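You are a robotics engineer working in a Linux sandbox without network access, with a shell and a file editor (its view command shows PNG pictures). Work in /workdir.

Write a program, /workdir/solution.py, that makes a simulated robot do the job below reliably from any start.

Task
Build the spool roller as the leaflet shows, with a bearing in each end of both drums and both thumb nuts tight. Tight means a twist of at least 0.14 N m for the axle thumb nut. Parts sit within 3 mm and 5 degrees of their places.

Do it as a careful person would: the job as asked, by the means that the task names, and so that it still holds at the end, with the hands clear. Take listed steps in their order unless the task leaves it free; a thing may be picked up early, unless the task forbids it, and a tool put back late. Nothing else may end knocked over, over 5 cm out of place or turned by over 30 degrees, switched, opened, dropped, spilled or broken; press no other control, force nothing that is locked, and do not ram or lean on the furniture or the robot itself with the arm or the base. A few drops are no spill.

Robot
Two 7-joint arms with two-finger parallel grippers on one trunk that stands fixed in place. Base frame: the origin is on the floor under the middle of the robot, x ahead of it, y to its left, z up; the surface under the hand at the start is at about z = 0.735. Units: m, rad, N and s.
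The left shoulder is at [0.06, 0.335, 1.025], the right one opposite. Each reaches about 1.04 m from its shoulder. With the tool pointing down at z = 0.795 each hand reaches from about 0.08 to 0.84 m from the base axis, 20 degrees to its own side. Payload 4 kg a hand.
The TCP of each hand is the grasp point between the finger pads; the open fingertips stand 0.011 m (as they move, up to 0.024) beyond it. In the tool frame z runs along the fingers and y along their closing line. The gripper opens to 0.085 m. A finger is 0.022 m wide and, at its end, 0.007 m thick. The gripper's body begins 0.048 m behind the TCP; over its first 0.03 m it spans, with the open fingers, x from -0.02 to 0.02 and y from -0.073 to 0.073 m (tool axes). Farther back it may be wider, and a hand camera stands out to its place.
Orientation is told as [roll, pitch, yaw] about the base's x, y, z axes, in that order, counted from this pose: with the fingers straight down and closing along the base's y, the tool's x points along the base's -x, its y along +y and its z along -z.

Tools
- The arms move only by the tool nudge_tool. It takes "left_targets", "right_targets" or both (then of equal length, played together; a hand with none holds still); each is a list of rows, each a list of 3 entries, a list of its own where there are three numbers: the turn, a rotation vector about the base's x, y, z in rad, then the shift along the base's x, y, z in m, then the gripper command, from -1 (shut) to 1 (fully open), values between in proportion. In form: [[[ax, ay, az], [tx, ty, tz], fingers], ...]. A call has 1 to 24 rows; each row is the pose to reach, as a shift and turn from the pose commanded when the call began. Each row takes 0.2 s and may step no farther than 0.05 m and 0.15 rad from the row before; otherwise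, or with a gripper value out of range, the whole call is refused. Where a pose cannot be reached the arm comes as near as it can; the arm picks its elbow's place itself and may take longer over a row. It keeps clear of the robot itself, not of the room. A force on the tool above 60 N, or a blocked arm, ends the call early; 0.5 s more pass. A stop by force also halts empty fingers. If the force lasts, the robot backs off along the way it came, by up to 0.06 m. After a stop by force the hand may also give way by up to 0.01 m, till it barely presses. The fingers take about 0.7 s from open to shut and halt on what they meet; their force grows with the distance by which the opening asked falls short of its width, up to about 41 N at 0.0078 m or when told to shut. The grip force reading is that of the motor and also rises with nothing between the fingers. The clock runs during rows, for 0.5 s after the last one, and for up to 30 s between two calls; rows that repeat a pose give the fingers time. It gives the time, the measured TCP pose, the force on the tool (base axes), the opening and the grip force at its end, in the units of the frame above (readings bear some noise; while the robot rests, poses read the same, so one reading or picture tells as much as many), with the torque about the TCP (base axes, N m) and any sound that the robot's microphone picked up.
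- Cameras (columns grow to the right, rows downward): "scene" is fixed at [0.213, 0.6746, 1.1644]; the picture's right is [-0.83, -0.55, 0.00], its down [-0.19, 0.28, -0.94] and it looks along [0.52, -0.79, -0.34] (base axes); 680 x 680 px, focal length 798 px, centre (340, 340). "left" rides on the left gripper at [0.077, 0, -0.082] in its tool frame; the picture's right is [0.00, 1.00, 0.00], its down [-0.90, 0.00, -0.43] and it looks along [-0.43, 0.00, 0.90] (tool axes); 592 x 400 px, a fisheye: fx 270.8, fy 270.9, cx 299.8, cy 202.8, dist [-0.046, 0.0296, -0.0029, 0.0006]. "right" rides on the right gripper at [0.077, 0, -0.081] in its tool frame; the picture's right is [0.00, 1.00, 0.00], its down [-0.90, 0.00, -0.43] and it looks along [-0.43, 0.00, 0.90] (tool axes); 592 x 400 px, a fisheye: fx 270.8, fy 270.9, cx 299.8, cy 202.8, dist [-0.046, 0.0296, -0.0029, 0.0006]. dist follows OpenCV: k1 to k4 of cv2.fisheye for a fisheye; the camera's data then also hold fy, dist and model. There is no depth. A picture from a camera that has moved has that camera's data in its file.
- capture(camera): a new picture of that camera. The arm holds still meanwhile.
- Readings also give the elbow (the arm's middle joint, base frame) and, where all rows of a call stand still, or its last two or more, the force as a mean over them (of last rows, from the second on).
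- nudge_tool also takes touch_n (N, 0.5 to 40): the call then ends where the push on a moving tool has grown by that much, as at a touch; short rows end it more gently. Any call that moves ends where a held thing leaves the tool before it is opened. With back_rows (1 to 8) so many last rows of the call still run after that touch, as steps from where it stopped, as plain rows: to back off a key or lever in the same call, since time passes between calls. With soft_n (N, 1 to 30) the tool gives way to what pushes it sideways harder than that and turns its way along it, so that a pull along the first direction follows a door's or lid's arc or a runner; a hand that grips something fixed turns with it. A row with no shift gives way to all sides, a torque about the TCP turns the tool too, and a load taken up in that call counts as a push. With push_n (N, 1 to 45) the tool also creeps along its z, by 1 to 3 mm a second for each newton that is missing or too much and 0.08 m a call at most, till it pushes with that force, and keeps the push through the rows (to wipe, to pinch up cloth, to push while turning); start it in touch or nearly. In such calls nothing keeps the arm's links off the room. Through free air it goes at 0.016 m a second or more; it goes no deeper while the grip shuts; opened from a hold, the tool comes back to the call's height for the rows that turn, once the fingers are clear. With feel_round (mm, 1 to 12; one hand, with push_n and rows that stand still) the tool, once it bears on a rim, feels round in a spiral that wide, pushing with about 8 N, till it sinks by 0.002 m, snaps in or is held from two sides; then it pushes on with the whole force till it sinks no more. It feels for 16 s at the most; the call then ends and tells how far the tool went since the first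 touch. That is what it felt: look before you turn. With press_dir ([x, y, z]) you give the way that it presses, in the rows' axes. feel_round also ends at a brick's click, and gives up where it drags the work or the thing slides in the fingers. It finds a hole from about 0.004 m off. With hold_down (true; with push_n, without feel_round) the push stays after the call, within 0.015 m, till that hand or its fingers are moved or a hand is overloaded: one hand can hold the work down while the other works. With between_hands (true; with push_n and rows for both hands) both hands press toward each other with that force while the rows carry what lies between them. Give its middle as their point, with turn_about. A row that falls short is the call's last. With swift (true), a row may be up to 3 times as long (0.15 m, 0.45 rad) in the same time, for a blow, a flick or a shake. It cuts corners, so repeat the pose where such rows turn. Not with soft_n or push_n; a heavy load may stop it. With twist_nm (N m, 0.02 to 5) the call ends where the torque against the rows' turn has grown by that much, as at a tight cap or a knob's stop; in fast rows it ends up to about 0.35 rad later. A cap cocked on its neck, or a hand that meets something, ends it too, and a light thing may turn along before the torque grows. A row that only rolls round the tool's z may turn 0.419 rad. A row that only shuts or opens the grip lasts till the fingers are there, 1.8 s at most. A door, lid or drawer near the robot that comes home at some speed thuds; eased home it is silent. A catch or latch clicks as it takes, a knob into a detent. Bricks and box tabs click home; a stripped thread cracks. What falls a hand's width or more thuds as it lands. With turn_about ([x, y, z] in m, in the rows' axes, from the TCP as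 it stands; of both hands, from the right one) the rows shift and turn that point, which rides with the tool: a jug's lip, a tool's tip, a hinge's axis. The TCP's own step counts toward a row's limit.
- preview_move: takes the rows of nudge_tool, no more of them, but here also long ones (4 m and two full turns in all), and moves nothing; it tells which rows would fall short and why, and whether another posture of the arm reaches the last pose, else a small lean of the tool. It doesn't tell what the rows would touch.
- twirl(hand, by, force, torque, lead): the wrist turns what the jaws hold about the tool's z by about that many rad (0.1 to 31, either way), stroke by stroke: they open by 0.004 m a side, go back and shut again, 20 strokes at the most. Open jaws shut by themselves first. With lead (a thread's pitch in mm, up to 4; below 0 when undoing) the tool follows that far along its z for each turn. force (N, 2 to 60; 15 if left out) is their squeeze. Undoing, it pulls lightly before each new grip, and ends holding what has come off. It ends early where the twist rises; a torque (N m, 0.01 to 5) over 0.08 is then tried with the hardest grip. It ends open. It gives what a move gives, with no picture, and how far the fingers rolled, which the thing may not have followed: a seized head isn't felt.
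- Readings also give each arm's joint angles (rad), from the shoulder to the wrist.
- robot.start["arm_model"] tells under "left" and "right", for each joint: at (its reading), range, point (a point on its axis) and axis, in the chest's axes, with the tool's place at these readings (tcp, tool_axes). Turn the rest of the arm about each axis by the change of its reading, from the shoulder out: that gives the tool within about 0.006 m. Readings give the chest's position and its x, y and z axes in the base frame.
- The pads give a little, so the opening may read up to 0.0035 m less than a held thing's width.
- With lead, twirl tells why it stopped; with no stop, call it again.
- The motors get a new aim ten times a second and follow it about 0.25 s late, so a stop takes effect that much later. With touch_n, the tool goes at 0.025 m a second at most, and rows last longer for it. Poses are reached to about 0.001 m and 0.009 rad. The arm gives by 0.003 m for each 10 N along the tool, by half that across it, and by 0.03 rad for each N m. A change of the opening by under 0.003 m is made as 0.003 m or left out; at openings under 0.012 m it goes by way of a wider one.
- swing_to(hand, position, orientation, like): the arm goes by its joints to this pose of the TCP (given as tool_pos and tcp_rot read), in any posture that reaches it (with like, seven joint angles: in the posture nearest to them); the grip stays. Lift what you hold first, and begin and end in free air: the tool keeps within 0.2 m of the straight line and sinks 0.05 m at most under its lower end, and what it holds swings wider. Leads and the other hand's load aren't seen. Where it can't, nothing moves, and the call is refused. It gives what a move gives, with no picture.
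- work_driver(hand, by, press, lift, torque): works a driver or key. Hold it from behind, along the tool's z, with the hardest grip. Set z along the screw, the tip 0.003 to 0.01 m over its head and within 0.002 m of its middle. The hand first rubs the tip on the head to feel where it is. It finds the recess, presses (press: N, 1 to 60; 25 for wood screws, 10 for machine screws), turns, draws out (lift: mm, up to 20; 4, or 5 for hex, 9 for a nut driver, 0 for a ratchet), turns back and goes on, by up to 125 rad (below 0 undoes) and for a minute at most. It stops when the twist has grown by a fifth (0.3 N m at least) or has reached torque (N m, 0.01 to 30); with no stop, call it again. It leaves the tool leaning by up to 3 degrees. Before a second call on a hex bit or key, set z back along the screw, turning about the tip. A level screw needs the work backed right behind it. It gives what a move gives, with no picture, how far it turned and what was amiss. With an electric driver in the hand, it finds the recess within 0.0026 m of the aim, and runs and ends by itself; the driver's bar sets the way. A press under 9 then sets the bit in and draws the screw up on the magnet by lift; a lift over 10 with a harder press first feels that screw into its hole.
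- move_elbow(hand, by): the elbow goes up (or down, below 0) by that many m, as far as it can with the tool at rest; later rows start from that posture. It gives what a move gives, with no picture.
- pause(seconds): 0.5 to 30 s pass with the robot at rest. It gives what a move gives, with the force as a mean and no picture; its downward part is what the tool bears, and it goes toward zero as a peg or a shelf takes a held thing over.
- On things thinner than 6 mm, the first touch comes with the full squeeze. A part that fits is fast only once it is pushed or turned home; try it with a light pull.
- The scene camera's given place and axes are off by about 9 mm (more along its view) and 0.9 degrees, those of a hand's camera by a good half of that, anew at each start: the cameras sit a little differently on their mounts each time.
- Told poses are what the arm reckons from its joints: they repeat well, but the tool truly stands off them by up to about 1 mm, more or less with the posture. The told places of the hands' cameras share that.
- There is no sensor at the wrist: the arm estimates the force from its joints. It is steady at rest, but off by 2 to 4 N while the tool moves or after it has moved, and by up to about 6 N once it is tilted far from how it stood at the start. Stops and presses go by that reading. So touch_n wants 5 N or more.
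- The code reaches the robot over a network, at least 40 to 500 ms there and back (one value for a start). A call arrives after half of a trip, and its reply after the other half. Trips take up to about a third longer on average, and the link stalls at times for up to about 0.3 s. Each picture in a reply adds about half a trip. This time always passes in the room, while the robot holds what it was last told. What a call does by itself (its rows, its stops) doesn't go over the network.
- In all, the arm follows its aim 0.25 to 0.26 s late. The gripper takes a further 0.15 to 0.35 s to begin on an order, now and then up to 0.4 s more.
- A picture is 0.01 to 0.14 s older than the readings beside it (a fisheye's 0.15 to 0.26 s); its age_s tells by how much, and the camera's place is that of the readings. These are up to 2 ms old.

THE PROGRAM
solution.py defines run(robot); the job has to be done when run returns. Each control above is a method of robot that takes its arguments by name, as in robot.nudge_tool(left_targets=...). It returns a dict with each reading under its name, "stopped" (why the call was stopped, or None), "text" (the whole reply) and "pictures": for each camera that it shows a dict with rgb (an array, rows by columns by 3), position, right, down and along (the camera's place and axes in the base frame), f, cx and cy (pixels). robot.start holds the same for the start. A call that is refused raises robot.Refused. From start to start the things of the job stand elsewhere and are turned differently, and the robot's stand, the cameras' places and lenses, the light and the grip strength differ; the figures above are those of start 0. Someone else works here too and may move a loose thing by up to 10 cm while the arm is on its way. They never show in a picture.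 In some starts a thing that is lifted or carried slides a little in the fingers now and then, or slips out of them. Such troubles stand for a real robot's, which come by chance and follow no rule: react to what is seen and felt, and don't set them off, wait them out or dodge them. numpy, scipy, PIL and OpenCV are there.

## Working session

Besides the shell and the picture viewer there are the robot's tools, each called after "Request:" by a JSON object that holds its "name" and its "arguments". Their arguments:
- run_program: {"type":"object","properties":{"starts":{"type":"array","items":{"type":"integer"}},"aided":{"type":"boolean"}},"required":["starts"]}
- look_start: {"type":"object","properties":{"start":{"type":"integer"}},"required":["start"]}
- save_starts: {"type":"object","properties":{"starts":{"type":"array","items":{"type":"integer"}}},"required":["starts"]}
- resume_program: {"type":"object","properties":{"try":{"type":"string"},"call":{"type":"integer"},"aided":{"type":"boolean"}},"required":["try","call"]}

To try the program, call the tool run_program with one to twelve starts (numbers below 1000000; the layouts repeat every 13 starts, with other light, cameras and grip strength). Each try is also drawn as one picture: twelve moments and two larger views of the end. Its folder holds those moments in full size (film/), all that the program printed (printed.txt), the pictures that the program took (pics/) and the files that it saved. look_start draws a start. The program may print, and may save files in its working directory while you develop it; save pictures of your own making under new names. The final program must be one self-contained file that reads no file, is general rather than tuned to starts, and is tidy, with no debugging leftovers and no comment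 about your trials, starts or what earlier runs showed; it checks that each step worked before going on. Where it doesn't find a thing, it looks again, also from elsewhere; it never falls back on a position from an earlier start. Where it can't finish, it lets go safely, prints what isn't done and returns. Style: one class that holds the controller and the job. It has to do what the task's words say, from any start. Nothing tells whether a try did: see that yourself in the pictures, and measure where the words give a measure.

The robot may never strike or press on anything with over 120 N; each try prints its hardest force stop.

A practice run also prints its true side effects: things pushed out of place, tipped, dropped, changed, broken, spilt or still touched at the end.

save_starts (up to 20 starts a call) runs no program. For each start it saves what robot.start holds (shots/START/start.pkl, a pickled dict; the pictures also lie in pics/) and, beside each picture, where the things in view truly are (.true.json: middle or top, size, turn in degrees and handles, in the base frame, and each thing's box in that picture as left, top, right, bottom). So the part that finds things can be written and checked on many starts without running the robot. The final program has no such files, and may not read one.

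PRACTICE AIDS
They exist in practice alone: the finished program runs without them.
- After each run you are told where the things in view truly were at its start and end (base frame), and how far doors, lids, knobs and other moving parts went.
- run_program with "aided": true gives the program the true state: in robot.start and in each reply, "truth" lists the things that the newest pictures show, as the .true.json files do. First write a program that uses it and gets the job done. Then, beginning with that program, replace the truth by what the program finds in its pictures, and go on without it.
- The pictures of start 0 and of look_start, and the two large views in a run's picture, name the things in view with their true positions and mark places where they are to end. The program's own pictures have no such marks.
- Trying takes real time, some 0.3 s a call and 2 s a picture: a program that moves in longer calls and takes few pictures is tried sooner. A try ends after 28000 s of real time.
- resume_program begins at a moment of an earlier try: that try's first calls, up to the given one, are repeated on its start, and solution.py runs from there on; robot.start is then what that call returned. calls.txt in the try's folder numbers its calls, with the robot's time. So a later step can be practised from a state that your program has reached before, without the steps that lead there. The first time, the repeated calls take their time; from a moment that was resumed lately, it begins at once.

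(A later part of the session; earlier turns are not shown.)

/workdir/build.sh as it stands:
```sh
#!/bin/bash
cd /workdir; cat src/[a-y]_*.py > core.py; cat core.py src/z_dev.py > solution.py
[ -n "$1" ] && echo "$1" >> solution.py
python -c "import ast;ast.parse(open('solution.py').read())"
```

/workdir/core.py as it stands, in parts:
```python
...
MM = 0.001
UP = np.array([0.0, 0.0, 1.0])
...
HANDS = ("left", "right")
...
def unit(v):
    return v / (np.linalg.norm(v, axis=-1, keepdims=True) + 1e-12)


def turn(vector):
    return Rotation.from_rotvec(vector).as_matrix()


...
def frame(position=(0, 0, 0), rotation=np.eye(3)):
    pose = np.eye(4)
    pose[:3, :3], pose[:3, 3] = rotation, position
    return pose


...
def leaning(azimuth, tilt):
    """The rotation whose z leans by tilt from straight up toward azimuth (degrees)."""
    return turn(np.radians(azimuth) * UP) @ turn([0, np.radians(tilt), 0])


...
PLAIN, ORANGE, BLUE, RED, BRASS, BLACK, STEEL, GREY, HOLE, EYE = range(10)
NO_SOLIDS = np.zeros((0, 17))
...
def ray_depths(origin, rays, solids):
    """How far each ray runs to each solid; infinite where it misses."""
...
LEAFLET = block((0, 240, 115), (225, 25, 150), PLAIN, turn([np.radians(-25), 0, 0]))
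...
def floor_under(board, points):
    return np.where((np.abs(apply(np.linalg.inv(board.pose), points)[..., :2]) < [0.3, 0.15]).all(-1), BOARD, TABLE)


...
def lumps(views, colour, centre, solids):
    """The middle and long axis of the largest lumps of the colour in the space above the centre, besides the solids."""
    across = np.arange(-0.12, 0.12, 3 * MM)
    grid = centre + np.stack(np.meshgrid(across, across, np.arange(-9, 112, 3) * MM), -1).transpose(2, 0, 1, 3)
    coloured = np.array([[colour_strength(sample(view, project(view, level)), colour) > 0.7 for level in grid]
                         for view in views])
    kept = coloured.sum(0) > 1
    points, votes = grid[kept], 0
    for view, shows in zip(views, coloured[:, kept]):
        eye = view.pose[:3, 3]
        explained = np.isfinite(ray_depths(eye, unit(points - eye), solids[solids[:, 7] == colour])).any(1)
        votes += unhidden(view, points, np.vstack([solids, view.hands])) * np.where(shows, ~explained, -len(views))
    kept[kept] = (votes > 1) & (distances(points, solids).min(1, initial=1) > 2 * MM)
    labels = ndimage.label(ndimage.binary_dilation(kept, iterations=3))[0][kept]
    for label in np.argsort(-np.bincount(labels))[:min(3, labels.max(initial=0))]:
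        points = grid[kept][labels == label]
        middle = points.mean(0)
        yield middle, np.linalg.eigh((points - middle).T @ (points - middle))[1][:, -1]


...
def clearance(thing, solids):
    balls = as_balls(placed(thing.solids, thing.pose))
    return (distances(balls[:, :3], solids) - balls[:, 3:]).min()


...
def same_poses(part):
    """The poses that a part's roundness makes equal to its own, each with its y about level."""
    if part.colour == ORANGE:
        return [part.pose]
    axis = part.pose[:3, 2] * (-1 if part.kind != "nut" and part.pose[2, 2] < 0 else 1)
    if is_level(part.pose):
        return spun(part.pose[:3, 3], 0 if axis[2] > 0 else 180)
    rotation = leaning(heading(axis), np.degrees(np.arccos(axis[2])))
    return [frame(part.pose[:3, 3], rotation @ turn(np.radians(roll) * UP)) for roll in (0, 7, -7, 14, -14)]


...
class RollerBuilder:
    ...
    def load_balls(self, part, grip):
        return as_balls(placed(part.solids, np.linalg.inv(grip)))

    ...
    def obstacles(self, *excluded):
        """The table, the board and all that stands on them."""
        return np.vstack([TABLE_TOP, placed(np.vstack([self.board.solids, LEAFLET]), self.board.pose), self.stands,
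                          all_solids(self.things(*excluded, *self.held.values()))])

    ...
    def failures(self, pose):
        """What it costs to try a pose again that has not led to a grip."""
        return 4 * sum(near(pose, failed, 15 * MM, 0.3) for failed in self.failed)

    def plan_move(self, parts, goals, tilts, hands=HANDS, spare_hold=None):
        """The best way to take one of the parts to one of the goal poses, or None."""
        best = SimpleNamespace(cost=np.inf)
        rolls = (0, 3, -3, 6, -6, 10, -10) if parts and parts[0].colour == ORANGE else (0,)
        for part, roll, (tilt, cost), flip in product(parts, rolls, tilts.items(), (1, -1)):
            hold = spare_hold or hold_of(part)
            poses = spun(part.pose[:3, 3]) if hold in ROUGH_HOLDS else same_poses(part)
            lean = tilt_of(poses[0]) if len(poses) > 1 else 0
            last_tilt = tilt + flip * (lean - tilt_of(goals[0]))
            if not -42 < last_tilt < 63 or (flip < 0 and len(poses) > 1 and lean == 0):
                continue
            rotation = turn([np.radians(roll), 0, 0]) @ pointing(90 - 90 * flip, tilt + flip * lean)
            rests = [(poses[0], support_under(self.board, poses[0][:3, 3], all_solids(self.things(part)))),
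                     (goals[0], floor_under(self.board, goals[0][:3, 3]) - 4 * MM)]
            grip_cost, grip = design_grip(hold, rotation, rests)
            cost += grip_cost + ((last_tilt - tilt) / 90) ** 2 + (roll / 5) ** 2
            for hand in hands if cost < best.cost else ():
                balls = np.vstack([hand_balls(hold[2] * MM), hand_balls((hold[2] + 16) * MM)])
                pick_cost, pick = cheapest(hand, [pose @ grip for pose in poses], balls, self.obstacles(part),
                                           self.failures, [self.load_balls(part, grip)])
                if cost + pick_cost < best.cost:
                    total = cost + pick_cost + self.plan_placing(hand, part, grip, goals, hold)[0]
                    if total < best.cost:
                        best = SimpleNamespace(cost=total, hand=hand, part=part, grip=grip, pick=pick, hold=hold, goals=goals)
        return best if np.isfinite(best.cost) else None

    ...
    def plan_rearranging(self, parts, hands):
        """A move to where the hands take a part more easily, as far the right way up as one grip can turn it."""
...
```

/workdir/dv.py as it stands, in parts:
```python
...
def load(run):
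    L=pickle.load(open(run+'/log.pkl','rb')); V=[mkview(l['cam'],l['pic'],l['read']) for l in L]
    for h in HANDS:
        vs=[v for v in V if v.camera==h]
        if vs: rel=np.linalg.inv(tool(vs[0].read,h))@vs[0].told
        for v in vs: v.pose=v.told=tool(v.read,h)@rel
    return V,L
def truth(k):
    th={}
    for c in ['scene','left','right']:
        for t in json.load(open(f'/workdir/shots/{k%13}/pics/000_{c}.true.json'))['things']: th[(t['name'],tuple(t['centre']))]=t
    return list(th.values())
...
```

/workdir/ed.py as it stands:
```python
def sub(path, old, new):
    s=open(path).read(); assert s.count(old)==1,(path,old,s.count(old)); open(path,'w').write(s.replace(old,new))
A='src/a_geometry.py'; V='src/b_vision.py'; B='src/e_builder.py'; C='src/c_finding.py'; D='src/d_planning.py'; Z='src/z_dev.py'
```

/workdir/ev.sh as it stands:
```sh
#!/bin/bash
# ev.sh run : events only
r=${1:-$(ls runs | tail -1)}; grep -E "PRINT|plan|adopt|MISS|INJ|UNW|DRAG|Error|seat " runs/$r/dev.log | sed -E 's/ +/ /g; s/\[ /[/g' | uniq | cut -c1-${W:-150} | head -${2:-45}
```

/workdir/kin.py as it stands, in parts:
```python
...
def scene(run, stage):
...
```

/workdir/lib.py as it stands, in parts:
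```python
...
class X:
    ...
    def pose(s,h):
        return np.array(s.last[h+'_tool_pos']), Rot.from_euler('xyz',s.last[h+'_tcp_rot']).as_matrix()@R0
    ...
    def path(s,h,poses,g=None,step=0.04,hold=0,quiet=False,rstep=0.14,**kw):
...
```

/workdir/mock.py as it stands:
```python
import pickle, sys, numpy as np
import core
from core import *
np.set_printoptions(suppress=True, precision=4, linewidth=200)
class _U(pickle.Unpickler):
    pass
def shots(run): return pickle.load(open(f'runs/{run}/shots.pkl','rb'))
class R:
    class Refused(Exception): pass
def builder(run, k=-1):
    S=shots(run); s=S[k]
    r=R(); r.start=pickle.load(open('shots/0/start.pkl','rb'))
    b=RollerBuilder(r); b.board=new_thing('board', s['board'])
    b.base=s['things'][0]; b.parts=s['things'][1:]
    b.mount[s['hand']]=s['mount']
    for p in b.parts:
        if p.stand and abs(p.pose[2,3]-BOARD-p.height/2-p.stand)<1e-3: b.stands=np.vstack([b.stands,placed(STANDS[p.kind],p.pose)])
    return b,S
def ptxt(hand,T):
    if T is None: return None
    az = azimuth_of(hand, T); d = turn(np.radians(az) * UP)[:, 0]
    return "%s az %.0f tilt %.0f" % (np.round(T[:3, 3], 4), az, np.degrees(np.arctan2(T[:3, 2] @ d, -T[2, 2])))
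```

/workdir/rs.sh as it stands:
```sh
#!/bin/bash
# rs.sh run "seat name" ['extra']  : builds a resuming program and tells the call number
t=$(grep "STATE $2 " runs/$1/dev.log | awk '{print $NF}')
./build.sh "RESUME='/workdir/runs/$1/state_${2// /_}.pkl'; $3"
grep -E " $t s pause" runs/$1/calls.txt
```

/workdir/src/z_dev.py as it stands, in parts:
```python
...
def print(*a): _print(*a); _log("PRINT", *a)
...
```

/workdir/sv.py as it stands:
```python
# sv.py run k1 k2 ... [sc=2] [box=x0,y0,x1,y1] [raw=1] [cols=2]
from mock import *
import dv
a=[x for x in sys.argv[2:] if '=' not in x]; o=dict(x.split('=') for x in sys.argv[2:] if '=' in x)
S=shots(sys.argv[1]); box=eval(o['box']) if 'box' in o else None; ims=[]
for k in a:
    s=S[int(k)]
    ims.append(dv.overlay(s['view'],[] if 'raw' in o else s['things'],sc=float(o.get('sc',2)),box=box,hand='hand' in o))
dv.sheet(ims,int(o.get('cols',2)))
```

```bash
cd /workdir && python - <<'EOF'
from ed import *
sub(C,"        explained = np.isfinite(ray_depths(eye, unit(points - eye), solids[solids[:, 7] == colour])).any(1)","        explained = np.isfinite(ray_depths(eye, unit(points - eye), alike)).any(1)")
sub(C,"    points, votes = grid[kept], 0\n","    points, votes, alike = grid[kept], 0, solids[np.isin(solids[:, 7], (colour, PLAIN))]\n")
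EOF
ls runs/028_start60/*.pkl runs/028_start56/*.pkl; ./rs.sh 028_start60 "lower bearing 1" 'DROPS=("bearing",)*2+("drum",)*2; STOP_AT="upper bearing 1"; SEED=0; NEAR=0.03; CHANCE=1'
```

```text
runs/028_start56/shots.pkl
runs/028_start56/state_lower_bearing_1.pkl
runs/028_start56/state_lower_bearing_2.pkl
runs/028_start60/shots.pkl
runs/028_start60/state_drum_1.pkl
runs/028_start60/state_lower_bearing_1.pkl
runs/028_start60/state_lower_bearing_2.pkl
39 81.3 s pause
```

Request:
{"name": "resume_program", "arguments": {"try": "028_start60", "call": 39, "aided": true}}

```text
start 60: the program ran to its end; ended at 1309 s after 662 calls; force stops 0; side effects: none; picture: runs/029_start60/film.png
truly, at the start (base frame, m): drum bearing middle [0.635, 0.155, 0.756], turned -90.0 degrees; roller drum middle [0.678, 0.309, 0.783], turned 53.0 degrees; drum bearing middle [0.655, 0.215, 0.756], turned -90.0 degrees; drum bearing middle [0.635, -0.115, 0.756], turned -90.0 degrees; roller drum middle [0.694, -0.241, 0.783], turned -65.0 degrees; drum bearing middle [0.655, -0.175, 0.756], turned -90.0 degrees; loose cheek middle [0.786, 0.02, 0.758], turned -90.0 degrees; axle thumb nut middle [0.591, 0.183, 0.753], turned 126.0 degrees; axle thumb nut middle [0.547, -0.132, 0.747], turned -47.0 degrees; axle cheek middle [0.666, 0.02, 0.794], turned -90.0 degrees; spool roller kit board middle [0.705, 0.02, 0.746], turned -90.0 degrees
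truly, at the end (base frame, m): roller drum middle [0.87, 0.146, 0.756], turned 2.0 degrees; drum bearing middle [0.655, 0.215, 0.756], turned -90.0 degrees; drum bearing middle [0.669, -0.031, 0.756], turned -98.0 degrees; roller drum middle [0.671, 0.069, 0.791], turned -50.0 degrees; drum bearing middle [0.655, -0.175, 0.756], turned -90.0 degrees; loose cheek middle [0.787, 0.02, 0.758], turned -90.0 degrees; axle thumb nut middle [0.591, 0.183, 0.753], turned 126.0 degrees; axle thumb nut middle [0.547, -0.132, 0.747], turned -47.0 degrees; axle cheek middle [0.666, 0.019, 0.794], turned -91.0 degrees; spool roller kit board middle [0.705, 0.02, 0.746], turned -90.0 degrees
lower bearing 1: the bearing slipped out of the left hand
lower bearing 1: the left hand can't get up to unwind its wrist
lower bearing 1: the bearing slipped out of the right hand
lower bearing 1: in place
lower bearing 2: the bearing slipped out of the right hand
lower bearing 2: the bearing slipped out of the right hand
lower bearing 2: in place
drum 1: the drum slipped out of the left hand
drum 1: the drum slipped out of the right hand
drum 1: in place
drum 2: no hand can reach the drum
drum 2: no hand can reach the drum
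drum 2: no hand can reach the drum
drum 2: no hand can reach the drum
drum 2: no hand can reach the drum
drum 2: no hand can reach the drum
drum 2: no hand can reach the drum
gave up on the drum 2
Not done: drum 2, upper bearing 1, upper bearing 2, loose cheek, thumb nut 1, thumb nut 2
```

```bash
cd /workdir; W=165 ./ev.sh 029_start60 200 | grep -vE "adopt (loose|nut)|None$" | head -75; grep -n "can't get up" -B8 runs/029_start60/dev.log | sed -E 's/ +/ /g' | cut -c1-260
```

```text
 plan 5.9s to lean 0 bearing left cost 3.94 [0.6348 0.1551 0.7755] az -15 tilt 0 point [0. 0. 19.]
 INJECTED DROP at [0.6611 0.0582 0.8841] az -15 tilt -0 share 0.44
PRINT lower bearing 1: the bearing slipped out of the left hand
 adopt axle cheek match 0.90 at [0.6706 0.0207 0.7495] lean 0.0 yaw -89.9 TRUE err [0.6 0.7 -0. ] tilt 0 yaw -90.0
 seat None bearing match 0.08 at [0.6701 0.0705 0.7594] lean 0.0 yaw -89.8 moved [-0. -0. 2.9] [0. 0. 0.] TRUE err [12.1 16.5 3.4] tilt 0 yaw -78.0
 seat None bearing match 0.00 at [0.6709 -0.03 0.7565] lean 0.0 yaw -90.0 moved [0. 0. 0.] [0. 0. 0.] TRUE err [12.9 -84. 0.5] tilt 0 yaw -78.0
 adopt bearing match 0.70 at [0.6575 0.0545 0.7565] lean 0.0 yaw 0.0 TRUE err [-0.5 0.5 0.5] tilt 0 yaw -78.0
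 plan 1.8s to lean 0 ROUGH bearing left cost 7.74 [0.6407 0.0499 0.7756] az -165 tilt -40 point [3.5 0. 22. ]
 UNWIND left [0.031, 1.566, -2.122, 1.33, -1.433, -2.049, 3.06]
PRINT lower bearing 1: the left hand can't get up to unwind its wrist
 UNWIND left [-0.642, 1.66, -2.047, 1.845, -1.532, -1.417, 3.018]
 adopt axle cheek match 0.93 at [0.6705 0.0207 0.7495] lean 0.0 yaw -89.9 TRUE err [0.5 0.7 -0. ] tilt 0 yaw -90.0
 adopt drum match 0.88 at [0.6781 0.3096 0.783 ] lean 0.0 yaw 1.1 TRUE err [0.1 0.6 0. ] tilt 0 yaw 53.0
 adopt drum match 0.92 at [0.6946 -0.2403 0.783 ] lean 0.0 yaw 3.8 TRUE err [0.6 0.7 0. ] tilt 0 yaw -65.0
 adopt bearing match 0.91 at [0.6353 -0.1146 0.7565] lean 0.0 yaw -0.0 TRUE err [0.3 0.4 0.5] tilt 0 yaw -90.0
 adopt bearing match 0.73 at [0.658 0.0545 0.7565] lean 0.0 yaw 0.0 TRUE err [-0. 0.5 0.5] tilt 0 yaw -78.0
 adopt bearing match 0.90 at [0.6549 -0.175 0.7565] lean 0.0 yaw -0.0 TRUE err [-0.1 -0. 0.5] tilt 0 yaw -90.0
 adopt bearing match 0.91 at [0.6555 0.2152 0.7565] lean 0.0 yaw -0.0 TRUE err [0.5 0.2 0.5] tilt 0 yaw -90.0
 plan 2.3s to lean 0 bearing right cost 12.08 [0.6589 0.0561 0.7803] az 60 tilt 15 point [-8. 0. 22.5]
 INJECTED DROP at [0.6978 0.0843 0.8882] az 60 tilt 15 share 0.92
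PRINT lower bearing 1: the bearing slipped out of the right hand
 adopt axle cheek match 0.93 at [0.6706 0.0198 0.7495] lean 0.0 yaw -90.0 TRUE err [0.6 -0.2 -0. ] tilt 0 yaw -90.0
 seat None bearing match 0.03 at [0.6703 0.0703 0.7617] lean 0.0 yaw -89.9 moved [-0. -0. 5.2] [-0. 0. -0.] TRUE err [-27.7 -11.7 12.7] tilt 0 yaw -59.0
 seat None bearing match 0.02 at [0.6708 -0.03 0.7591] lean 0.0 yaw -90.1 moved [-0. 0. 2.6] [0. 0. 0.] TRUE err [35.8 85. 3.1] tilt 0 yaw -90.0
 adopt bearing match 0.88 at [0.6984 0.0826 0.7495] lean 0.0 yaw 0.0 TRUE err [0.4 0.6 0.5] tilt 0 yaw -59.0
 plan 1.1s to lean 0 bearing left cost 4.70 [0.6984 0.0826 0.7715] az 30 tilt 0 point [0. 0. 22.]
 seat True bearing match 0.89 at [0.6711 0.07 0.7571] lean 0.0 yaw -90.8 moved [0. 0. 0.6] [-0. -0. -0.] TRUE err [0.1 1. 1.1] tilt 0 yaw -58.0
PRINT lower bearing 1: in place
 plan 5.5s to lean 0 bearing right cost 5.72 [0.6353 -0.1146 0.7755] az 45 tilt 0 point [0. 0. 19.]
 INJECTED DROP at [0.6724 -0.0338 0.8841] az 45 tilt -0 share 1.00
PRINT lower bearing 2: the bearing slipped out of the right hand
 adopt axle cheek match 0.88 at [0.671 0.0191 0.7495] lean 0.0 yaw -91.0 TRUE err [1. -0.8 0. ] tilt 0 yaw -91.0
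 seat None bearing match 0.02 at [0.6697 -0.029 0.7571] lean 0.0 yaw -90.9 moved [0. 0. 0.6] [0. -0. -0.] TRUE err [-33.3 48. 8.1] tilt 0 yaw -107.0
 adopt bearing match 0.84 at [0.7035 -0.0768 0.7495] lean 0.0 yaw -0.0 TRUE err [0.5 0.2 0.5] tilt 0 yaw -107.0
 plan 5.1s to lean 0 bearing right cost 3.83 [0.7045 -0.0751 0.7733] az 60 tilt 15 point [-8. 0. 22.5]
 INJECTED DROP at [0.6635 -0.0309 0.8876] az 60 tilt 15 share 1.00
PRINT lower bearing 2: the bearing slipped out of the right hand
 adopt axle cheek match 0.88 at [0.6708 0.0193 0.7495] lean 0.0 yaw -90.9 TRUE err [0.8 -0.6 -0. ] tilt 0 yaw -91.0
 adopt drum match 0.88 at [0.6783 0.3088 0.783 ] lean 0.0 yaw -1.6 TRUE err [0.3 -0.2 0. ] tilt 0 yaw 53.0
 adopt drum match 0.92 at [0.6945 -0.2411 0.783 ] lean 0.0 yaw -13.9 TRUE err [0.5 -0.1 0. ] tilt 0 yaw -65.0
 adopt bearing match 0.90 at [0.6556 -0.1747 0.7565] lean 0.0 yaw 0.0 TRUE err [0.6 0.3 0.5] tilt 0 yaw -90.0
 adopt bearing match 0.90 at [0.6556 0.2148 0.7565] lean 0.0 yaw 0.0 TRUE err [0.6 -0.2 0.5] tilt 0 yaw -90.0
 seat None bearing match 0.04 at [0.6701 -0.0287 0.7576] lean 0.0 yaw -90.8 moved [0. 0. 1.1] [0. -0. -0.] TRUE err [36.1 18.3 8.6] tilt 0 yaw -102.0
 adopt bearing match 0.82 at [0.6343 -0.0472 0.7495] lean 0.0 yaw -0.0 TRUE err [0.3 -0.2 0.5] tilt 0 yaw -102.0
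 plan 2.5s to lean 0 bearing right cost 4.62 [0.6343 -0.0472 0.7715] az 15 tilt 0 point [0. 0. 22.]
 seat True bearing match 0.79 at [0.6697 -0.0293 0.7563] lean 0.0 yaw -90.9 moved [0. -0.1 -0.2] [0. 0. -0.] TRUE err [0.7 1.7 0.3] tilt 0 yaw -98.0
PRINT lower bearing 2: in place
 plan 0.1s to lean 0 drum left cost 0.01 [0.6749 0.3088 0.8279] az 0 tilt 20 point [0. 0. 10.]
 INJECTED DROP at [0.6874 0.0508 0.9414] az 0 tilt 20 share 0.16
PRINT drum 1: the drum slipped out of the left hand
 adopt axle cheek match 0.86 at [0.6705 0.019 0.7495] lean 0.0 yaw -90.8 TRUE err [0.5 0.1 0. ] tilt 0 yaw -91.0
 seat None drum match 0.00 at [0.6715 0.0702 0.851 ] lean 0.0 yaw -90.8 moved [0. 0. 60.] [0. 0. 0.] TRUE err [-45.5 88.2 87. ] tilt 90 yaw -119.0
 seat None drum match 0.00 at [0.67 -0.0307 0.851 ] lean 0.0 yaw -90.9 moved [0. 0. 60.] [0. 0. 0.] TRUE err [-47. -12.7 87. ] tilt 90 yaw -119.0
 adopt drum match 0.88 at [0.7168 -0.0178 0.7659] lean 89.1 yaw 97.1 TRUE err [-0.2 0.2 1.9] tilt 90 yaw -119.0
 plan 1.1s to lean 90 drum right cost 0.83 [0.7146 -0.0217 0.7839] az -29 tilt -0 point [0. -0. 18.5]
 adopt drum match 0.85 at [0.4999 0.0203 0.753 ] lean 90.0 yaw 78.0 TRUE err [0.9 -0.7 0. ] tilt 90 yaw -15.0
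 plan 0.4s to lean 0 drum left cost 3.00 [0.5042 0.0318 0.7632] az -105 tilt 50 point [-0. 0. 16.]
 adopt drum match 0.95 at [0.4592 0.0596 0.772 ] lean 0.0 yaw 3.0 TRUE err [0.2 -0.4 0. ] tilt 0 yaw 30.0
 plan 0.1s to lean 0 drum right cost 0.25 [0.4575 0.0567 0.8169] az 60 tilt 20 point [0. 0. 10.]
 INJECTED DROP at [0.664 0.0808 0.9407] az 60 tilt 20 share 0.29
PRINT drum 1: the drum slipped out of the right hand
 adopt axle cheek match 0.87 at [0.6706 0.0189 0.7495] lean 0.0 yaw -91.1 TRUE err [0.6 0. 0. ] tilt 0 yaw -91.0
 adopt drum match 0.93 at [0.6941 -0.2405 0.783 ] lean 0.0 yaw -6.9 TRUE err [0.1 0.5 0. ] tilt 0 yaw -65.0
 adopt bearing match 0.91 at [0.6557 -0.1748 0.7565] lean 0.0 yaw 0.0 TRUE err [0.7 0.2 0.5] tilt 0 yaw -90.0
 adopt bearing match 0.90 at [0.6554 0.215 0.7565] lean 0.0 yaw 0.0 TRUE err [0.4 0. 0.5] tilt 0 yaw -90.0
 seat None drum match 0.00 at [0.6711 0.0698 0.851 ] lean 0.0 yaw -91.1 moved [0. 0. 60.] [0. 0. 0.] TRUE err [-174.9 -71.2 87. ] tilt 90 yaw -172.0
 seat None drum match 0.00 at [0.6701 -0.0312 0.851 ] lean 0.0 yaw -91.2 moved [0. 0. 60.] [0. 0. 0.] TRUE err [-23.9 209.8 68. ] tilt 0 yaw -65.0
 adopt drum match 0.90 at [0.8471 0.142 0.7633] lean 88.7 yaw 14.8 TRUE err [1.1 1. -0.7] tilt 90 yaw -172.0
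 plan 0.0s to lean 0 drum right cost 0.18 [0.6908 -0.2414 0.8279] az 15 tilt 20 point [0. 0. 10.]
 UNWIND right [0.417, 0.735, 0.522, 1.47, 2.522, -0.742, -2.543]
 seat True drum match 0.83 at [0.6714 0.0695 0.7914] lean 0.0 yaw -91.2 moved [-0.1 0. 0.4] [0. 0. -0.] TRUE err [0.4 0.5 0.4] tilt 0 yaw -50.0
PRINT drum 1: in place
 DRAG drum [0.8471 0.142 0.7633]
 adopt drum match 0.71 at [0.8681 0.1465 0.753 ] lean 90.0 yaw -87.9 TRUE err [-1.9 0.5 -3. ] tilt 91 yaw 2.0
 DRAG drum [0.8681 0.1465 0.753 ]
51- plan 1.7s to lean 0 None
52- plan 0.0s to lean 180 None
53- plan 0.3s to lean 90 None
54- plan 1.6s to lean 0 ROUGH None
55- plan 1.8s to lean 0 ROUGH bearing left cost 7.74 [0.6407 0.0499 0.7756] az -165 tilt -40 point [ 3.5 0. 22. ]
56- 178.3 go l [0.5509 0.0554 0.8894] az -71 tilt 3 err [-89.8 5.5 5.2] 1.765 w 42.7 f 0 F [-0.2, 1.3, -0.2] Tz 0.00 
57- UNWIND left [0.031, 1.566, -2.122, 1.33, -1.433, -2.049, 3.06]
58- 180.0 unwind l [0.5106 0.1685 1.0194] az -71 tilt 4 err [ 36.3 -114. -131.1] 0.009 w 42.7 f 0 F [0.2, 0.5, -0.1] Tz 0.01 
59:PRINT lower bearing 1: the left hand can't get up to unwind its wrist
```

View /workdir/runs/029_start60/film.png

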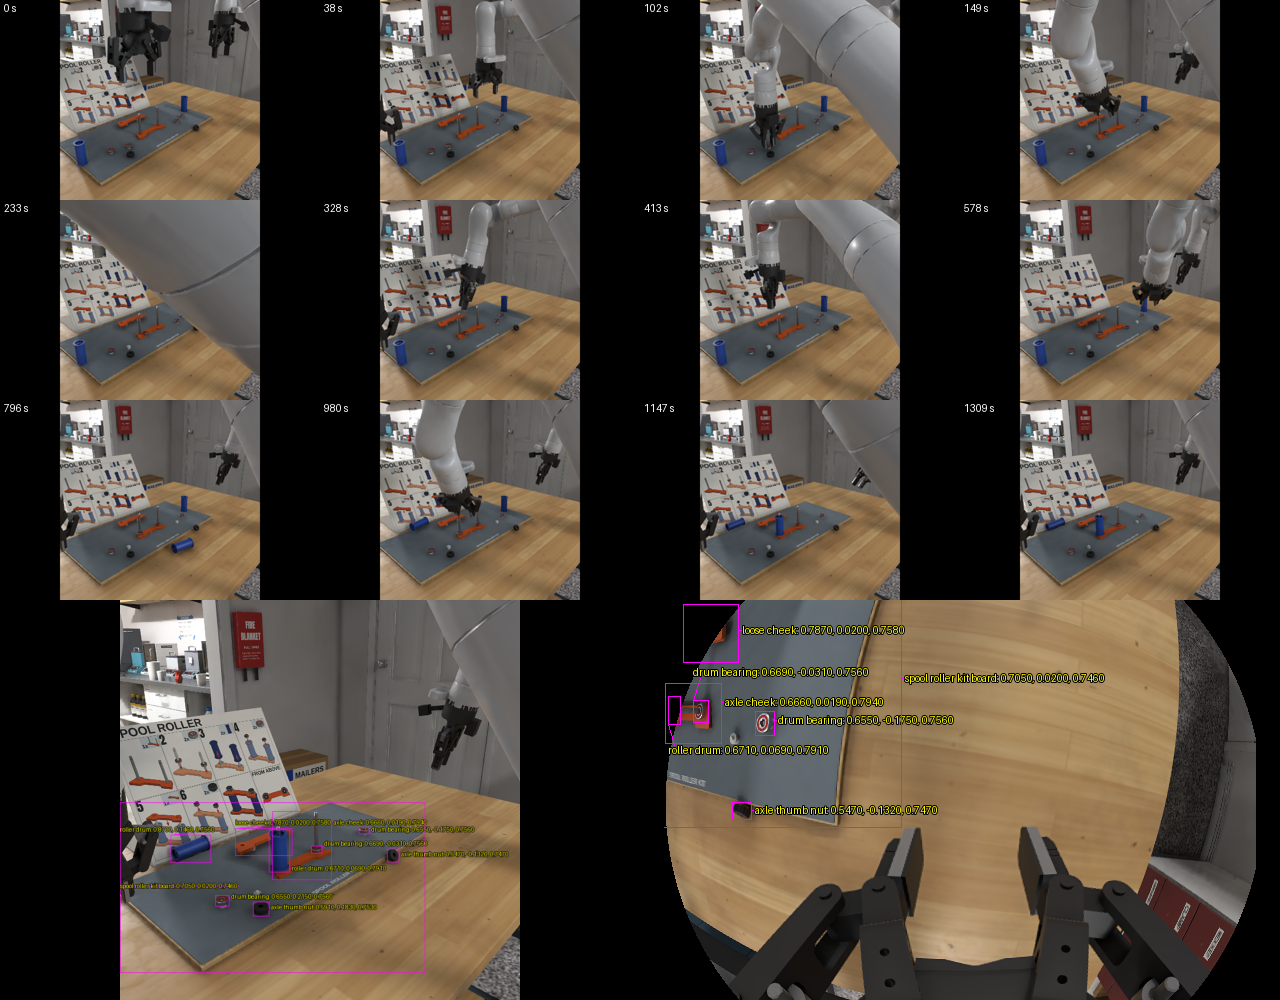

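```bash
cd /workdir && cat t30.py; cat kin.py | head -90
```

```text
"""kinematic test of fetch for dropped parts"""
import sys, time, collections
from mock import *
class Kin(RollerBuilder):
    def tool(self, hand): return self.aim[hand] if hasattr(self,'aim') else RollerBuilder.tool(self,hand)
    def width(self, hand): return self.opening[hand] or (self.held[hand].hold[2]*MM if self.held[hand] is not None else 0.02)
    def follow(self, hand, poses, turning=0.14, **stops):
        if poses: self.aim[hand]=poses[-1]
        p=self.held[hand]
        if p is not None: p.pose=self.aim[hand]@np.linalg.inv(p.grip)
        return True
    def go(self, hand, pose): self.follow(hand, self.way(hand,pose))
    def travel(self, hand, pose):
        if self.steadying != OTHER[hand]: self.park(OTHER[hand])
        self.go(hand,pose)
    def look(self, hand): return None
    def measure(self, thing, view): pass
    def grasp(self, hand, width, what, slack=0): self.opening[hand]=0
    def shove(self, part, hands):
        self.steps.append('S'); RollerBuilder.shove(self, part, hands); self.steps[-2:]=['shove','(%.0f %.0f %.0f)'%(*part.pose[:2,3]*1e3,heading(part.pose[:3,0]))]
    def examine(self, thing, pose, views=()):
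        lean=90*round(tilt_of(pose)/90)
        if thing.kind!='nut' and lean==180: lean=0
        z=floor_under(self.board,pose[:3,3])+(thing.radius if lean==90 else thing.height/2)
        self.steps.append('%d(%.0fmm)'%(lean,(pose[2,3]-z)*1e3))
        thing.pose=frame(np.r_[pose[:2,3],z], pose[:3,:3] if thing.colour==ORANGE else leaning(heading(pose[:3,2]),lean)); return True
def scene(run, stage):
    S=shots(run); s=S[12]
    r=R(); r.start=pickle.load(open('shots/0/start.pkl','rb'))
    b=Kin(r); b.board=new_thing('board', s['board']); b.base=copy_of(s['things'][0]); parts=[copy_of(t) for t in s['things'][1:]]
    b.workplace=b.base.pose; b.parts=parts; b.failed=[]; b.aim=dict(PARKED); b.opening={h:0.04 for h in HANDS}
    for p in parts:
        if p.stand: b.stands=np.vstack([b.stands,placed(STANDS[p.kind],p.pose)])
    for seat in b.seats:
        if seat.name==stage: break
        seat.part=[p for p in b.parts if p.kind==seat.kind][0]; b.join(seat)
    return b,seat
rng=np.random.default_rng(int(sys.argv[3]) if len(sys.argv)>3 else 0)
stage=sys.argv[1]; N=int(sys.argv[2]); res=collections.Counter()
for run in ('018_start18','018_start17','018_start24'):
    import mock; _S=shots(run); shots=lambda r,_S=_S:_S
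    for n in range(N):
        b,seat=scene(run,stage); b.steps=[]
        same=[p for p in b.parts if p.kind==seat.kind]; part=same[0]; b.parts=[p for p in b.parts if p.kind!=seat.kind or p is part]
        while True:
            xy=b.base.pose[:2,3]+rng.uniform(-1,1,2)*((0.07,0.11) if len(sys.argv)>4 else (0.2,0.33)); az=rng.uniform(0,360)
            if 'far' in sys.argv: xy=np.array([0.81,b.base.pose[1,3]])+rng.uniform(-1,1,2)*(0.05,0.06); az=rng.normal(-90,12)
            lean=rng.choice({'nut':[0,90,180,61,110],'bearing':[0,0,90,90,25,50],'drum':[90,90,0],'loose cheek':[0]}[seat.kind])
            h=part.radius*abs(np.sin(np.radians(lean)))+part.height/2*abs(np.cos(np.radians(lean)))
            part.pose=frame(np.r_[xy,floor_under(b.board,np.r_[xy,0])+h],leaning(az,lean))
            balls=as_balls(placed(part.solids,part.pose))
            if (distances(balls[:,:3],b.obstacles(part))-balls[:,3:]).min()>-(1.5 if seat.kind=='loose cheek' else 0.3)*MM: break
        p0=part.pose; t=time.process_time()
        try:
            if seat.kind=='nut':
                st=b.plan_stroke(seat); goals=b.seat_poses(seat, st.azimuths[:3], (AXLE_TIP + 7) * MM - seat.place[2])
                hand=b.fetch(seat,goals,{st.tilt:0},[st.hand])
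            else:
                goals=b.seat_poses(seat); hand=b.fetch(seat,goals,FITTING_TILTS[seat.kind])
            b.travel(hand,raised(b.fitting_pose(hand,goals),b.body(hand))); out='ok'
        except RuntimeError as e: out=str(e)
        res[(lean,out,len(b.steps))]+=1
        if out!='ok' or len(b.steps)>2 or 'shove' in b.steps: print(run[-2:],np.round(p0[:3,3],3),'az %.0f lean %d'%(az,lean),b.steps,out,'room %.0f'%(1e3*(distances(balls[:,:3],b.obstacles(part)[2:])-balls[:,3:]).min()),'%.1fs'%(time.process_time()-t))
    shots=mock.shots
for k in sorted(res): print(k,res[k])
"""kinematic test of fetch for dropped parts"""
import sys, time, collections
from mock import *
class Kin(RollerBuilder):
    def tool(self, hand): return self.aim[hand] if hasattr(self,'aim') else RollerBuilder.tool(self,hand)
    def width(self, hand): return self.opening[hand] or (self.held[hand].hold[2]*MM if self.held[hand] is not None else 0.02)
    def follow(self, hand, poses, turning=0.14, **stops):
        if poses: self.aim[hand]=poses[-1]
        p=self.held[hand]
        if p is not None: p.pose=self.aim[hand]@np.linalg.inv(p.grip)
        return True
    def go(self, hand, pose): self.follow(hand, self.way(hand,pose))
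    def travel(self, hand, pose):
        if self.steadying != OTHER[hand]: self.park(OTHER[hand])
        self.go(hand,pose)
    def look(self, hand): return None
    def measure(self, thing, view): pass
    def grasp(self, hand, width, what, slack=0): self.opening[hand]=0
    def examine(self, thing, pose, views=()):
        lean=90*round(tilt_of(pose)/90)
        if thing.kind!='nut' and lean==180: lean=0
        z=floor_under(self.board,pose[:3,3])+(thing.radius if lean==90 else thing.height/2)
        self.steps.append('%d(%.0fmm)'%(lean,(pose[2,3]-z)*1e3))
        thing.pose=frame(np.r_[pose[:2,3],z], pose[:3,:3] if thing.colour==ORANGE else leaning(heading(pose[:3,2]),lean)); return True
def scene(run, stage):
    S=shots(run); s=S[12]
    r=R(); r.start=pickle.load(open('shots/0/start.pkl','rb'))
    b=Kin(r); b.board=new_thing('board', s['board']); b.base=copy_of(s['things'][0]); parts=[copy_of(t) for t in s['things'][1:]]
    b.workplace=b.base.pose; b.parts=parts; b.failed=[]; b.aim=dict(PARKED); b.opening={h:0.04 for h in HANDS}
    for p in parts:
        if p.stand: b.stands=np.vstack([b.stands,placed(STANDS[p.kind],p.pose)])
    for seat in b.seats:
        if seat.name==stage: break
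        seat.part=[p for p in b.parts if p.kind==seat.kind][0]; b.join(seat)
    return b,seat
```

```bash
cd /workdir && cat > t41.py <<'EOF'
"""far-edge parts: is there any first move?"""
from kin import *
import core
rng=np.random.default_rng(0); stage=sys.argv[1]; lean=int(sys.argv[2])
import mock,kin; _S=shots('018_start18'); kin.shots=lambda r:_S
for x in (0.80,0.83,0.85,0.875):
    row=[]
    for y in (0.02,0.14,0.28):
        s=''
        for az in range(0,180,30):
            b,seat=scene('x',stage); b.steps=[]
            part=[p for p in b.parts if p.kind==seat.kind][0]; b.parts=[p for p in b.parts if p.kind not in (seat.kind,'loose cheek') or p is part]; b.stands=NO_SOLIDS
            h=part.radius if lean==90 else part.height/2
            part.pose=frame((x,y,floor_under(b.board,np.r_[x,y,0])+h),leaning(az,lean))
            if clearance(part,b.obstacles(part))<-1*MM: s+='.'; continue
            s+='Y' if b.plan_rearranging([part],HANDS) else 'n'
        row.append(s)
    print(x,row)
print(b.board.pose[:3,3])
EOF
python t41.py "drum 1" 90; python - <<'EOF'
from ed import *
sub(D,"for roll in (0, 7, -7, 14, -14)]","for roll in (0, 7, -7, 14, -14, 21, -21)]")
EOF
./build.sh; python t41.py "drum 1" 90;  python t41.py "lower bearing 1" 90;  python t41.py "lower bearing 1" 0
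```

```text
0.8 ['YYYYYY', 'YYYYYY', 'YYYYYY']
0.83 ['..YnY.', '..YYY.', 'YYYYYY']
0.85 ['...n..', '...n..', 'YYYnYY']
0.875 ['......', '......', '......']
[0.7049 0.0194 0.7458]
0.8 ['YYYYYY', 'YYYYYY', 'YYYYYY']
0.83 ['..YYY.', '..YYY.', 'YYYYYY']
0.85 ['...n..', '...n..', 'YYYYYY']
0.875 ['......', '......', '......']
[0.7049 0.0194 0.7458]
0.8 ['YYYYYY', 'YYYYYY', 'YYYYYY']
0.83 ['YYYYYY', 'YYYYYY', 'YYYYYY']
0.85 ['YYYYYY', 'YYYYYY', 'YYYYYY']
0.875 ['......', '......', 'YYYYYY']
[0.7049 0.0194 0.7458]
0.8 ['YYYYYY', 'YYYYYY', 'YYYYYY']
0.83 ['YYYYYY', 'YYYYYY', 'YYYYYY']
0.85 ['YYYYYY', 'YYYYYY', 'YYYYYY']
0.875 ['......', '......', 'YYYYYY']
[0.7049 0.0194 0.7458]
```

```bash
cd /workdir && python - <<'EOF'
from mock import *
import dv
for k in range(13):
    T=dv.truth(k); b=[t for t in T if 'board' in t['name']][0]; l=[t for t in T if t['name']=='leaflet']
    if not l: print(k,'none'); continue
    l=l[0]; R=turn(UP*np.radians(b['yaw'])); print(k,np.round(R.T@(np.array(l['centre'])-b['centre']),3),l['size'],l['yaw']-b['yaw'],l.get('tilt'),l.get('foot_top_z'))
# model front face
for z in (-11,0,20,50,100,200):
    print(z, 1e3*ray_depths(np.array([0,0,z*MM]),np.array([[0,1.,0]]),LEAFLET))
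EOF
python sv.py 029_start60 $(grep -E "look #" runs/029_start60/dev.log | tail -1 | sed -E 's/.*#([0-9]+).*/\1/') raw=1 cols=1 >/dev/null; grep -n "DRAG drum" -B3 -A16 runs/029_start60/dev.log | head -30 | sed -E 's/ elbow.*//; s/ +/ /g' | cut -c1-170
```

```text
549- plan 0.1s to lean 0 None
550- plan 0.0s to lean 180 None
551- plan 0.2s to lean 90 None
552: DRAG drum [0.8471 0.142 0.7633]
553- plan 0.1s to lean 0 None
554- plan 0.0s to lean 180 None
555- plan 0.2s to lean 90 None
556- plan 0.0s to lean 0 None
557- plan 0.0s to lean 180 None
558- plan 0.1s to lean 90 None
559- plan 0.1s to lean 0 None
560- plan 0.0s to lean 180 None
561- plan 0.2s to lean 90 None
562- 1063.0 go r [ 0.6003 -0.4095 0.8897] az 10 tilt 15 err [ 0.3 0.5 -0.3] 0.004 w 47.3 f 0 F [1.3, -0.9, -0.3] Tz 0.00 
563- 1065.6 go l [0.815 0.0984 0.8864] az -45 tilt 40 err [ 0.8 -0.6 0.9] 0.002 w 7.7 f 0 F [-1.0, 2.5, -0.2] Tz 0.00 
564- 1071.5 approach l [0.8135 0.0999 0.7727] az -45 tilt 40 err [-0.7 0.9 -0.8] 0.004 w 7.7 f 0 F [-2.6, 0.7, -1.0] Tz 0.08 
565- 1073.4 shove l [0.8314 0.1309 0.7731] az -45 tilt 40 err [-0.5 1.7 -0.4] 0.004 w 7.7 f 0 F [-3.6, 1.3, 0.4] Tz 0.20 
566- 1074.2 shove l [0.8276 0.1242 0.7734] az -45 tilt 40 err [-0.7 1. -0.1] 0.004 w 7.7 f 0 F [-3.9, 2.2, 0.1] Tz 0.15 
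567- 1079.3 rise l [0.8275 0.1244 0.8854] az -45 tilt 40 err [-0.8 1.2 -0.1] 0.004 w 7.7 f 0 F [-2.4, 1.5, -2.2] Tz 0.02 
568- 1081.5 go l [0.6852 0.1183 0.8969] az 15 tilt 37 err [-0.6 1.3 0.3] 0.009 w 40.3 f 0 F [-1.4, 0.7, -1.2] Tz 0.00 
--
575- plan 0.0s to lean 0 None
576- plan 0.0s to lean 180 None
577- plan 0.2s to lean 90 None
578: DRAG drum [0.8681 0.1465 0.753 ]
579-PRINT drum 2: no hand can reach the drum
580- plan 0.0s to lean 0 None
581- plan 0.0s to lean 0 None
582- plan 0.0s to lean 180 None
583- plan 0.2s to lean 90 NoneTraceback (most recent call last):
  File "<stdin>", line 4, in <module>
IndexError: list index out of range
```

```bash
cd /workdir && python - <<'EOF'
from mock import *
import dv,glob,os
for run in sorted(glob.glob('runs/012_*')+glob.glob('runs/013_*')+glob.glob('runs/014_*')+glob.glob('runs/018_*')+glob.glob('runs/021_*')):
    if not os.path.exists(run+'/shots.pkl'): continue
    S=pickle.load(open(run+'/shots.pkl','rb'))[:14]; T=[t for s in S for t in s['truth'] or []]
    l=[t for t in T if t['name']=='leaflet']; b=[t for t in T if 'board' in t['name']]
    if not l or not b: print(run,'none'); continue
    l,b=l[0],b[0]; R=turn(UP*np.radians(b['yaw'])); print(run,np.round(R.T@(np.array(l['centre'])-b['centre']),3),l['size'],l['yaw']-b['yaw'],l.get('tilt'),l.get('foot_top_z'))
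for z in (-11,0,20,50,100,200):
    print(z, 1e3*ray_depths(np.array([0,0,z*MM]),np.array([[0,1.,0]]),LEAFLET))
EOF
```

```text
runs/013_start0 [-0.018  0.271  0.122] [0.41, 0.193, 0.265] 1.0 0 [0.735, 1.0]
runs/013_start10 [0.013 0.268 0.122] [0.41, 0.193, 0.265] -3.0 0 [0.735, 1.0]
runs/014_start13 [-0.018  0.271  0.122] [0.41, 0.193, 0.265] 1.0 0 [0.735, 1.0]
runs/014_start23 [0.013 0.268 0.122] [0.41, 0.193, 0.265] -3.0 0 [0.735, 1.0]
runs/014_start24 [-0.006  0.27   0.122] [0.41, 0.193, 0.265] 0.0 0 [0.735, 1.0]
runs/014_start4 [-0.     0.255  0.122] [0.41, 0.193, 0.265] 0.0 0 [0.735, 1.0]
runs/018_start17 [-0.     0.255  0.122] [0.41, 0.193, 0.265] 0.0 0 [0.735, 1.0]
runs/018_start18 [0.006 0.261 0.122] [0.41, 0.193, 0.265] -1.0 0 [0.735, 1.0]
runs/018_start20 [0.028 0.27  0.122] [0.41, 0.193, 0.265] -2.0 0 [0.735, 1.0]
runs/018_start24 [-0.006  0.27   0.122] [0.41, 0.193, 0.265] 0.0 0 [0.735, 1.0]
runs/021_start40 [0.    0.27  0.122] [0.41, 0.193, 0.265] -1.0 0 [0.735, 1.0]
runs/021_start41 [0.018 0.262 0.122] [0.41, 0.193, 0.265] 2.0 0 [0.735, 1.0]
runs/021_start42 [0.025 0.265 0.122] [0.41, 0.193, 0.265] 2.0 0 [0.735, 1.0]
runs/021_start47 [0.002 0.27  0.122] [0.41, 0.193, 0.265] -1.0 0 [0.735, 1.0]
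runs/021_start48 [0.01  0.279 0.122] [0.41, 0.193, 0.265] 1.0 0 [0.735, 1.0]
runs/021_start51 [0.011 0.267 0.122] [0.41, 0.193, 0.265] -1.0 0 [0.735, 1.0]
-11 [[155.2776]]
0 [[158.7902]]
20 [[168.1163]]
50 [[182.1056]]
100 [[205.4209]]
200 [[252.0517]]
```

```bash
cd /workdir && python - <<'EOF'
from ed import *
sub(B,'''                                           self.failures, [self.load_balls(part, grip)])''','''                                           lambda pose: self.failures(pose) + (4 * pose[2, 1]) ** 2,
                                           [self.load_balls(part, grip)])''')
EOF
./build.sh; rm -f runs/028_*/shots.pkl; df -h /workdir | tail -1; du -sh runs; cat slips.py | head -20; cat summ.py | head -30
```

```text
/dev/vda        252G  6.7G   75G   9% /
4.8G	runs
import re,glob,sys
import numpy as np
for f in sorted(glob.glob('runs/*/dev.log')):
    L=open(f).read().split('\n')
    for i,l in enumerate(L):
        m=re.match(r'PRINT .*the (.*) slipped out',l)
        if not m: continue
        inj=any('INJECTED' in x for x in L[i-3:i])
        prev=L[i-1]
        hand=l.split('the ')[-1][0]
        ps=[x for x in L[max(0,i-8):i] if re.match(r'\s+[\d.]+ \S+\s+%s \['%hand,x)]
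        if not ps: continue
        p=np.array(re.search(r'\[([^\]]*)\]',ps[-1]).group(1).split(),float)
        ad=[x for x in L[i:i+200] if 'adopt '+m.group(1) in x]
        s=''
        if ad:
            q=np.array(re.search(r'at \[([^\]]*)\]',ad[0]).group(1).split(),float)
            s='-> %s d %.0f %s'%(q,np.linalg.norm((q-p)[:2])*1e3,re.search(r'lean \S+',ad[0]).group(0))
        print(f[5:17],'INJ' if inj else 'nat',m.group(1),ps[-1].split()[1],p,s)
import json,pickle,sys,glob
import numpy as np
for s in sorted(map(int,[p.split('/')[1] for p in glob.glob('shots/*')])):
    th={}
    for c in ['scene','left','right']:
        for t in json.load(open(f'shots/{s}/pics/000_{c}.true.json'))['things']:
            th[(t['name'],tuple(t['centre']))]=t
    st=pickle.load(open(f'shots/{s}/start.pkl','rb'))
    print('--- start',s, st['left_tool_pos'],st['right_tool_pos'], st['pictures']['scene']['position'])
    for k in sorted(th):
        t=th[k]; print('  ',t['name'],t['centre'],t['size'],'yaw',t['yaw'],'tilt',t['tilt'],t['foot_top_z'])
```

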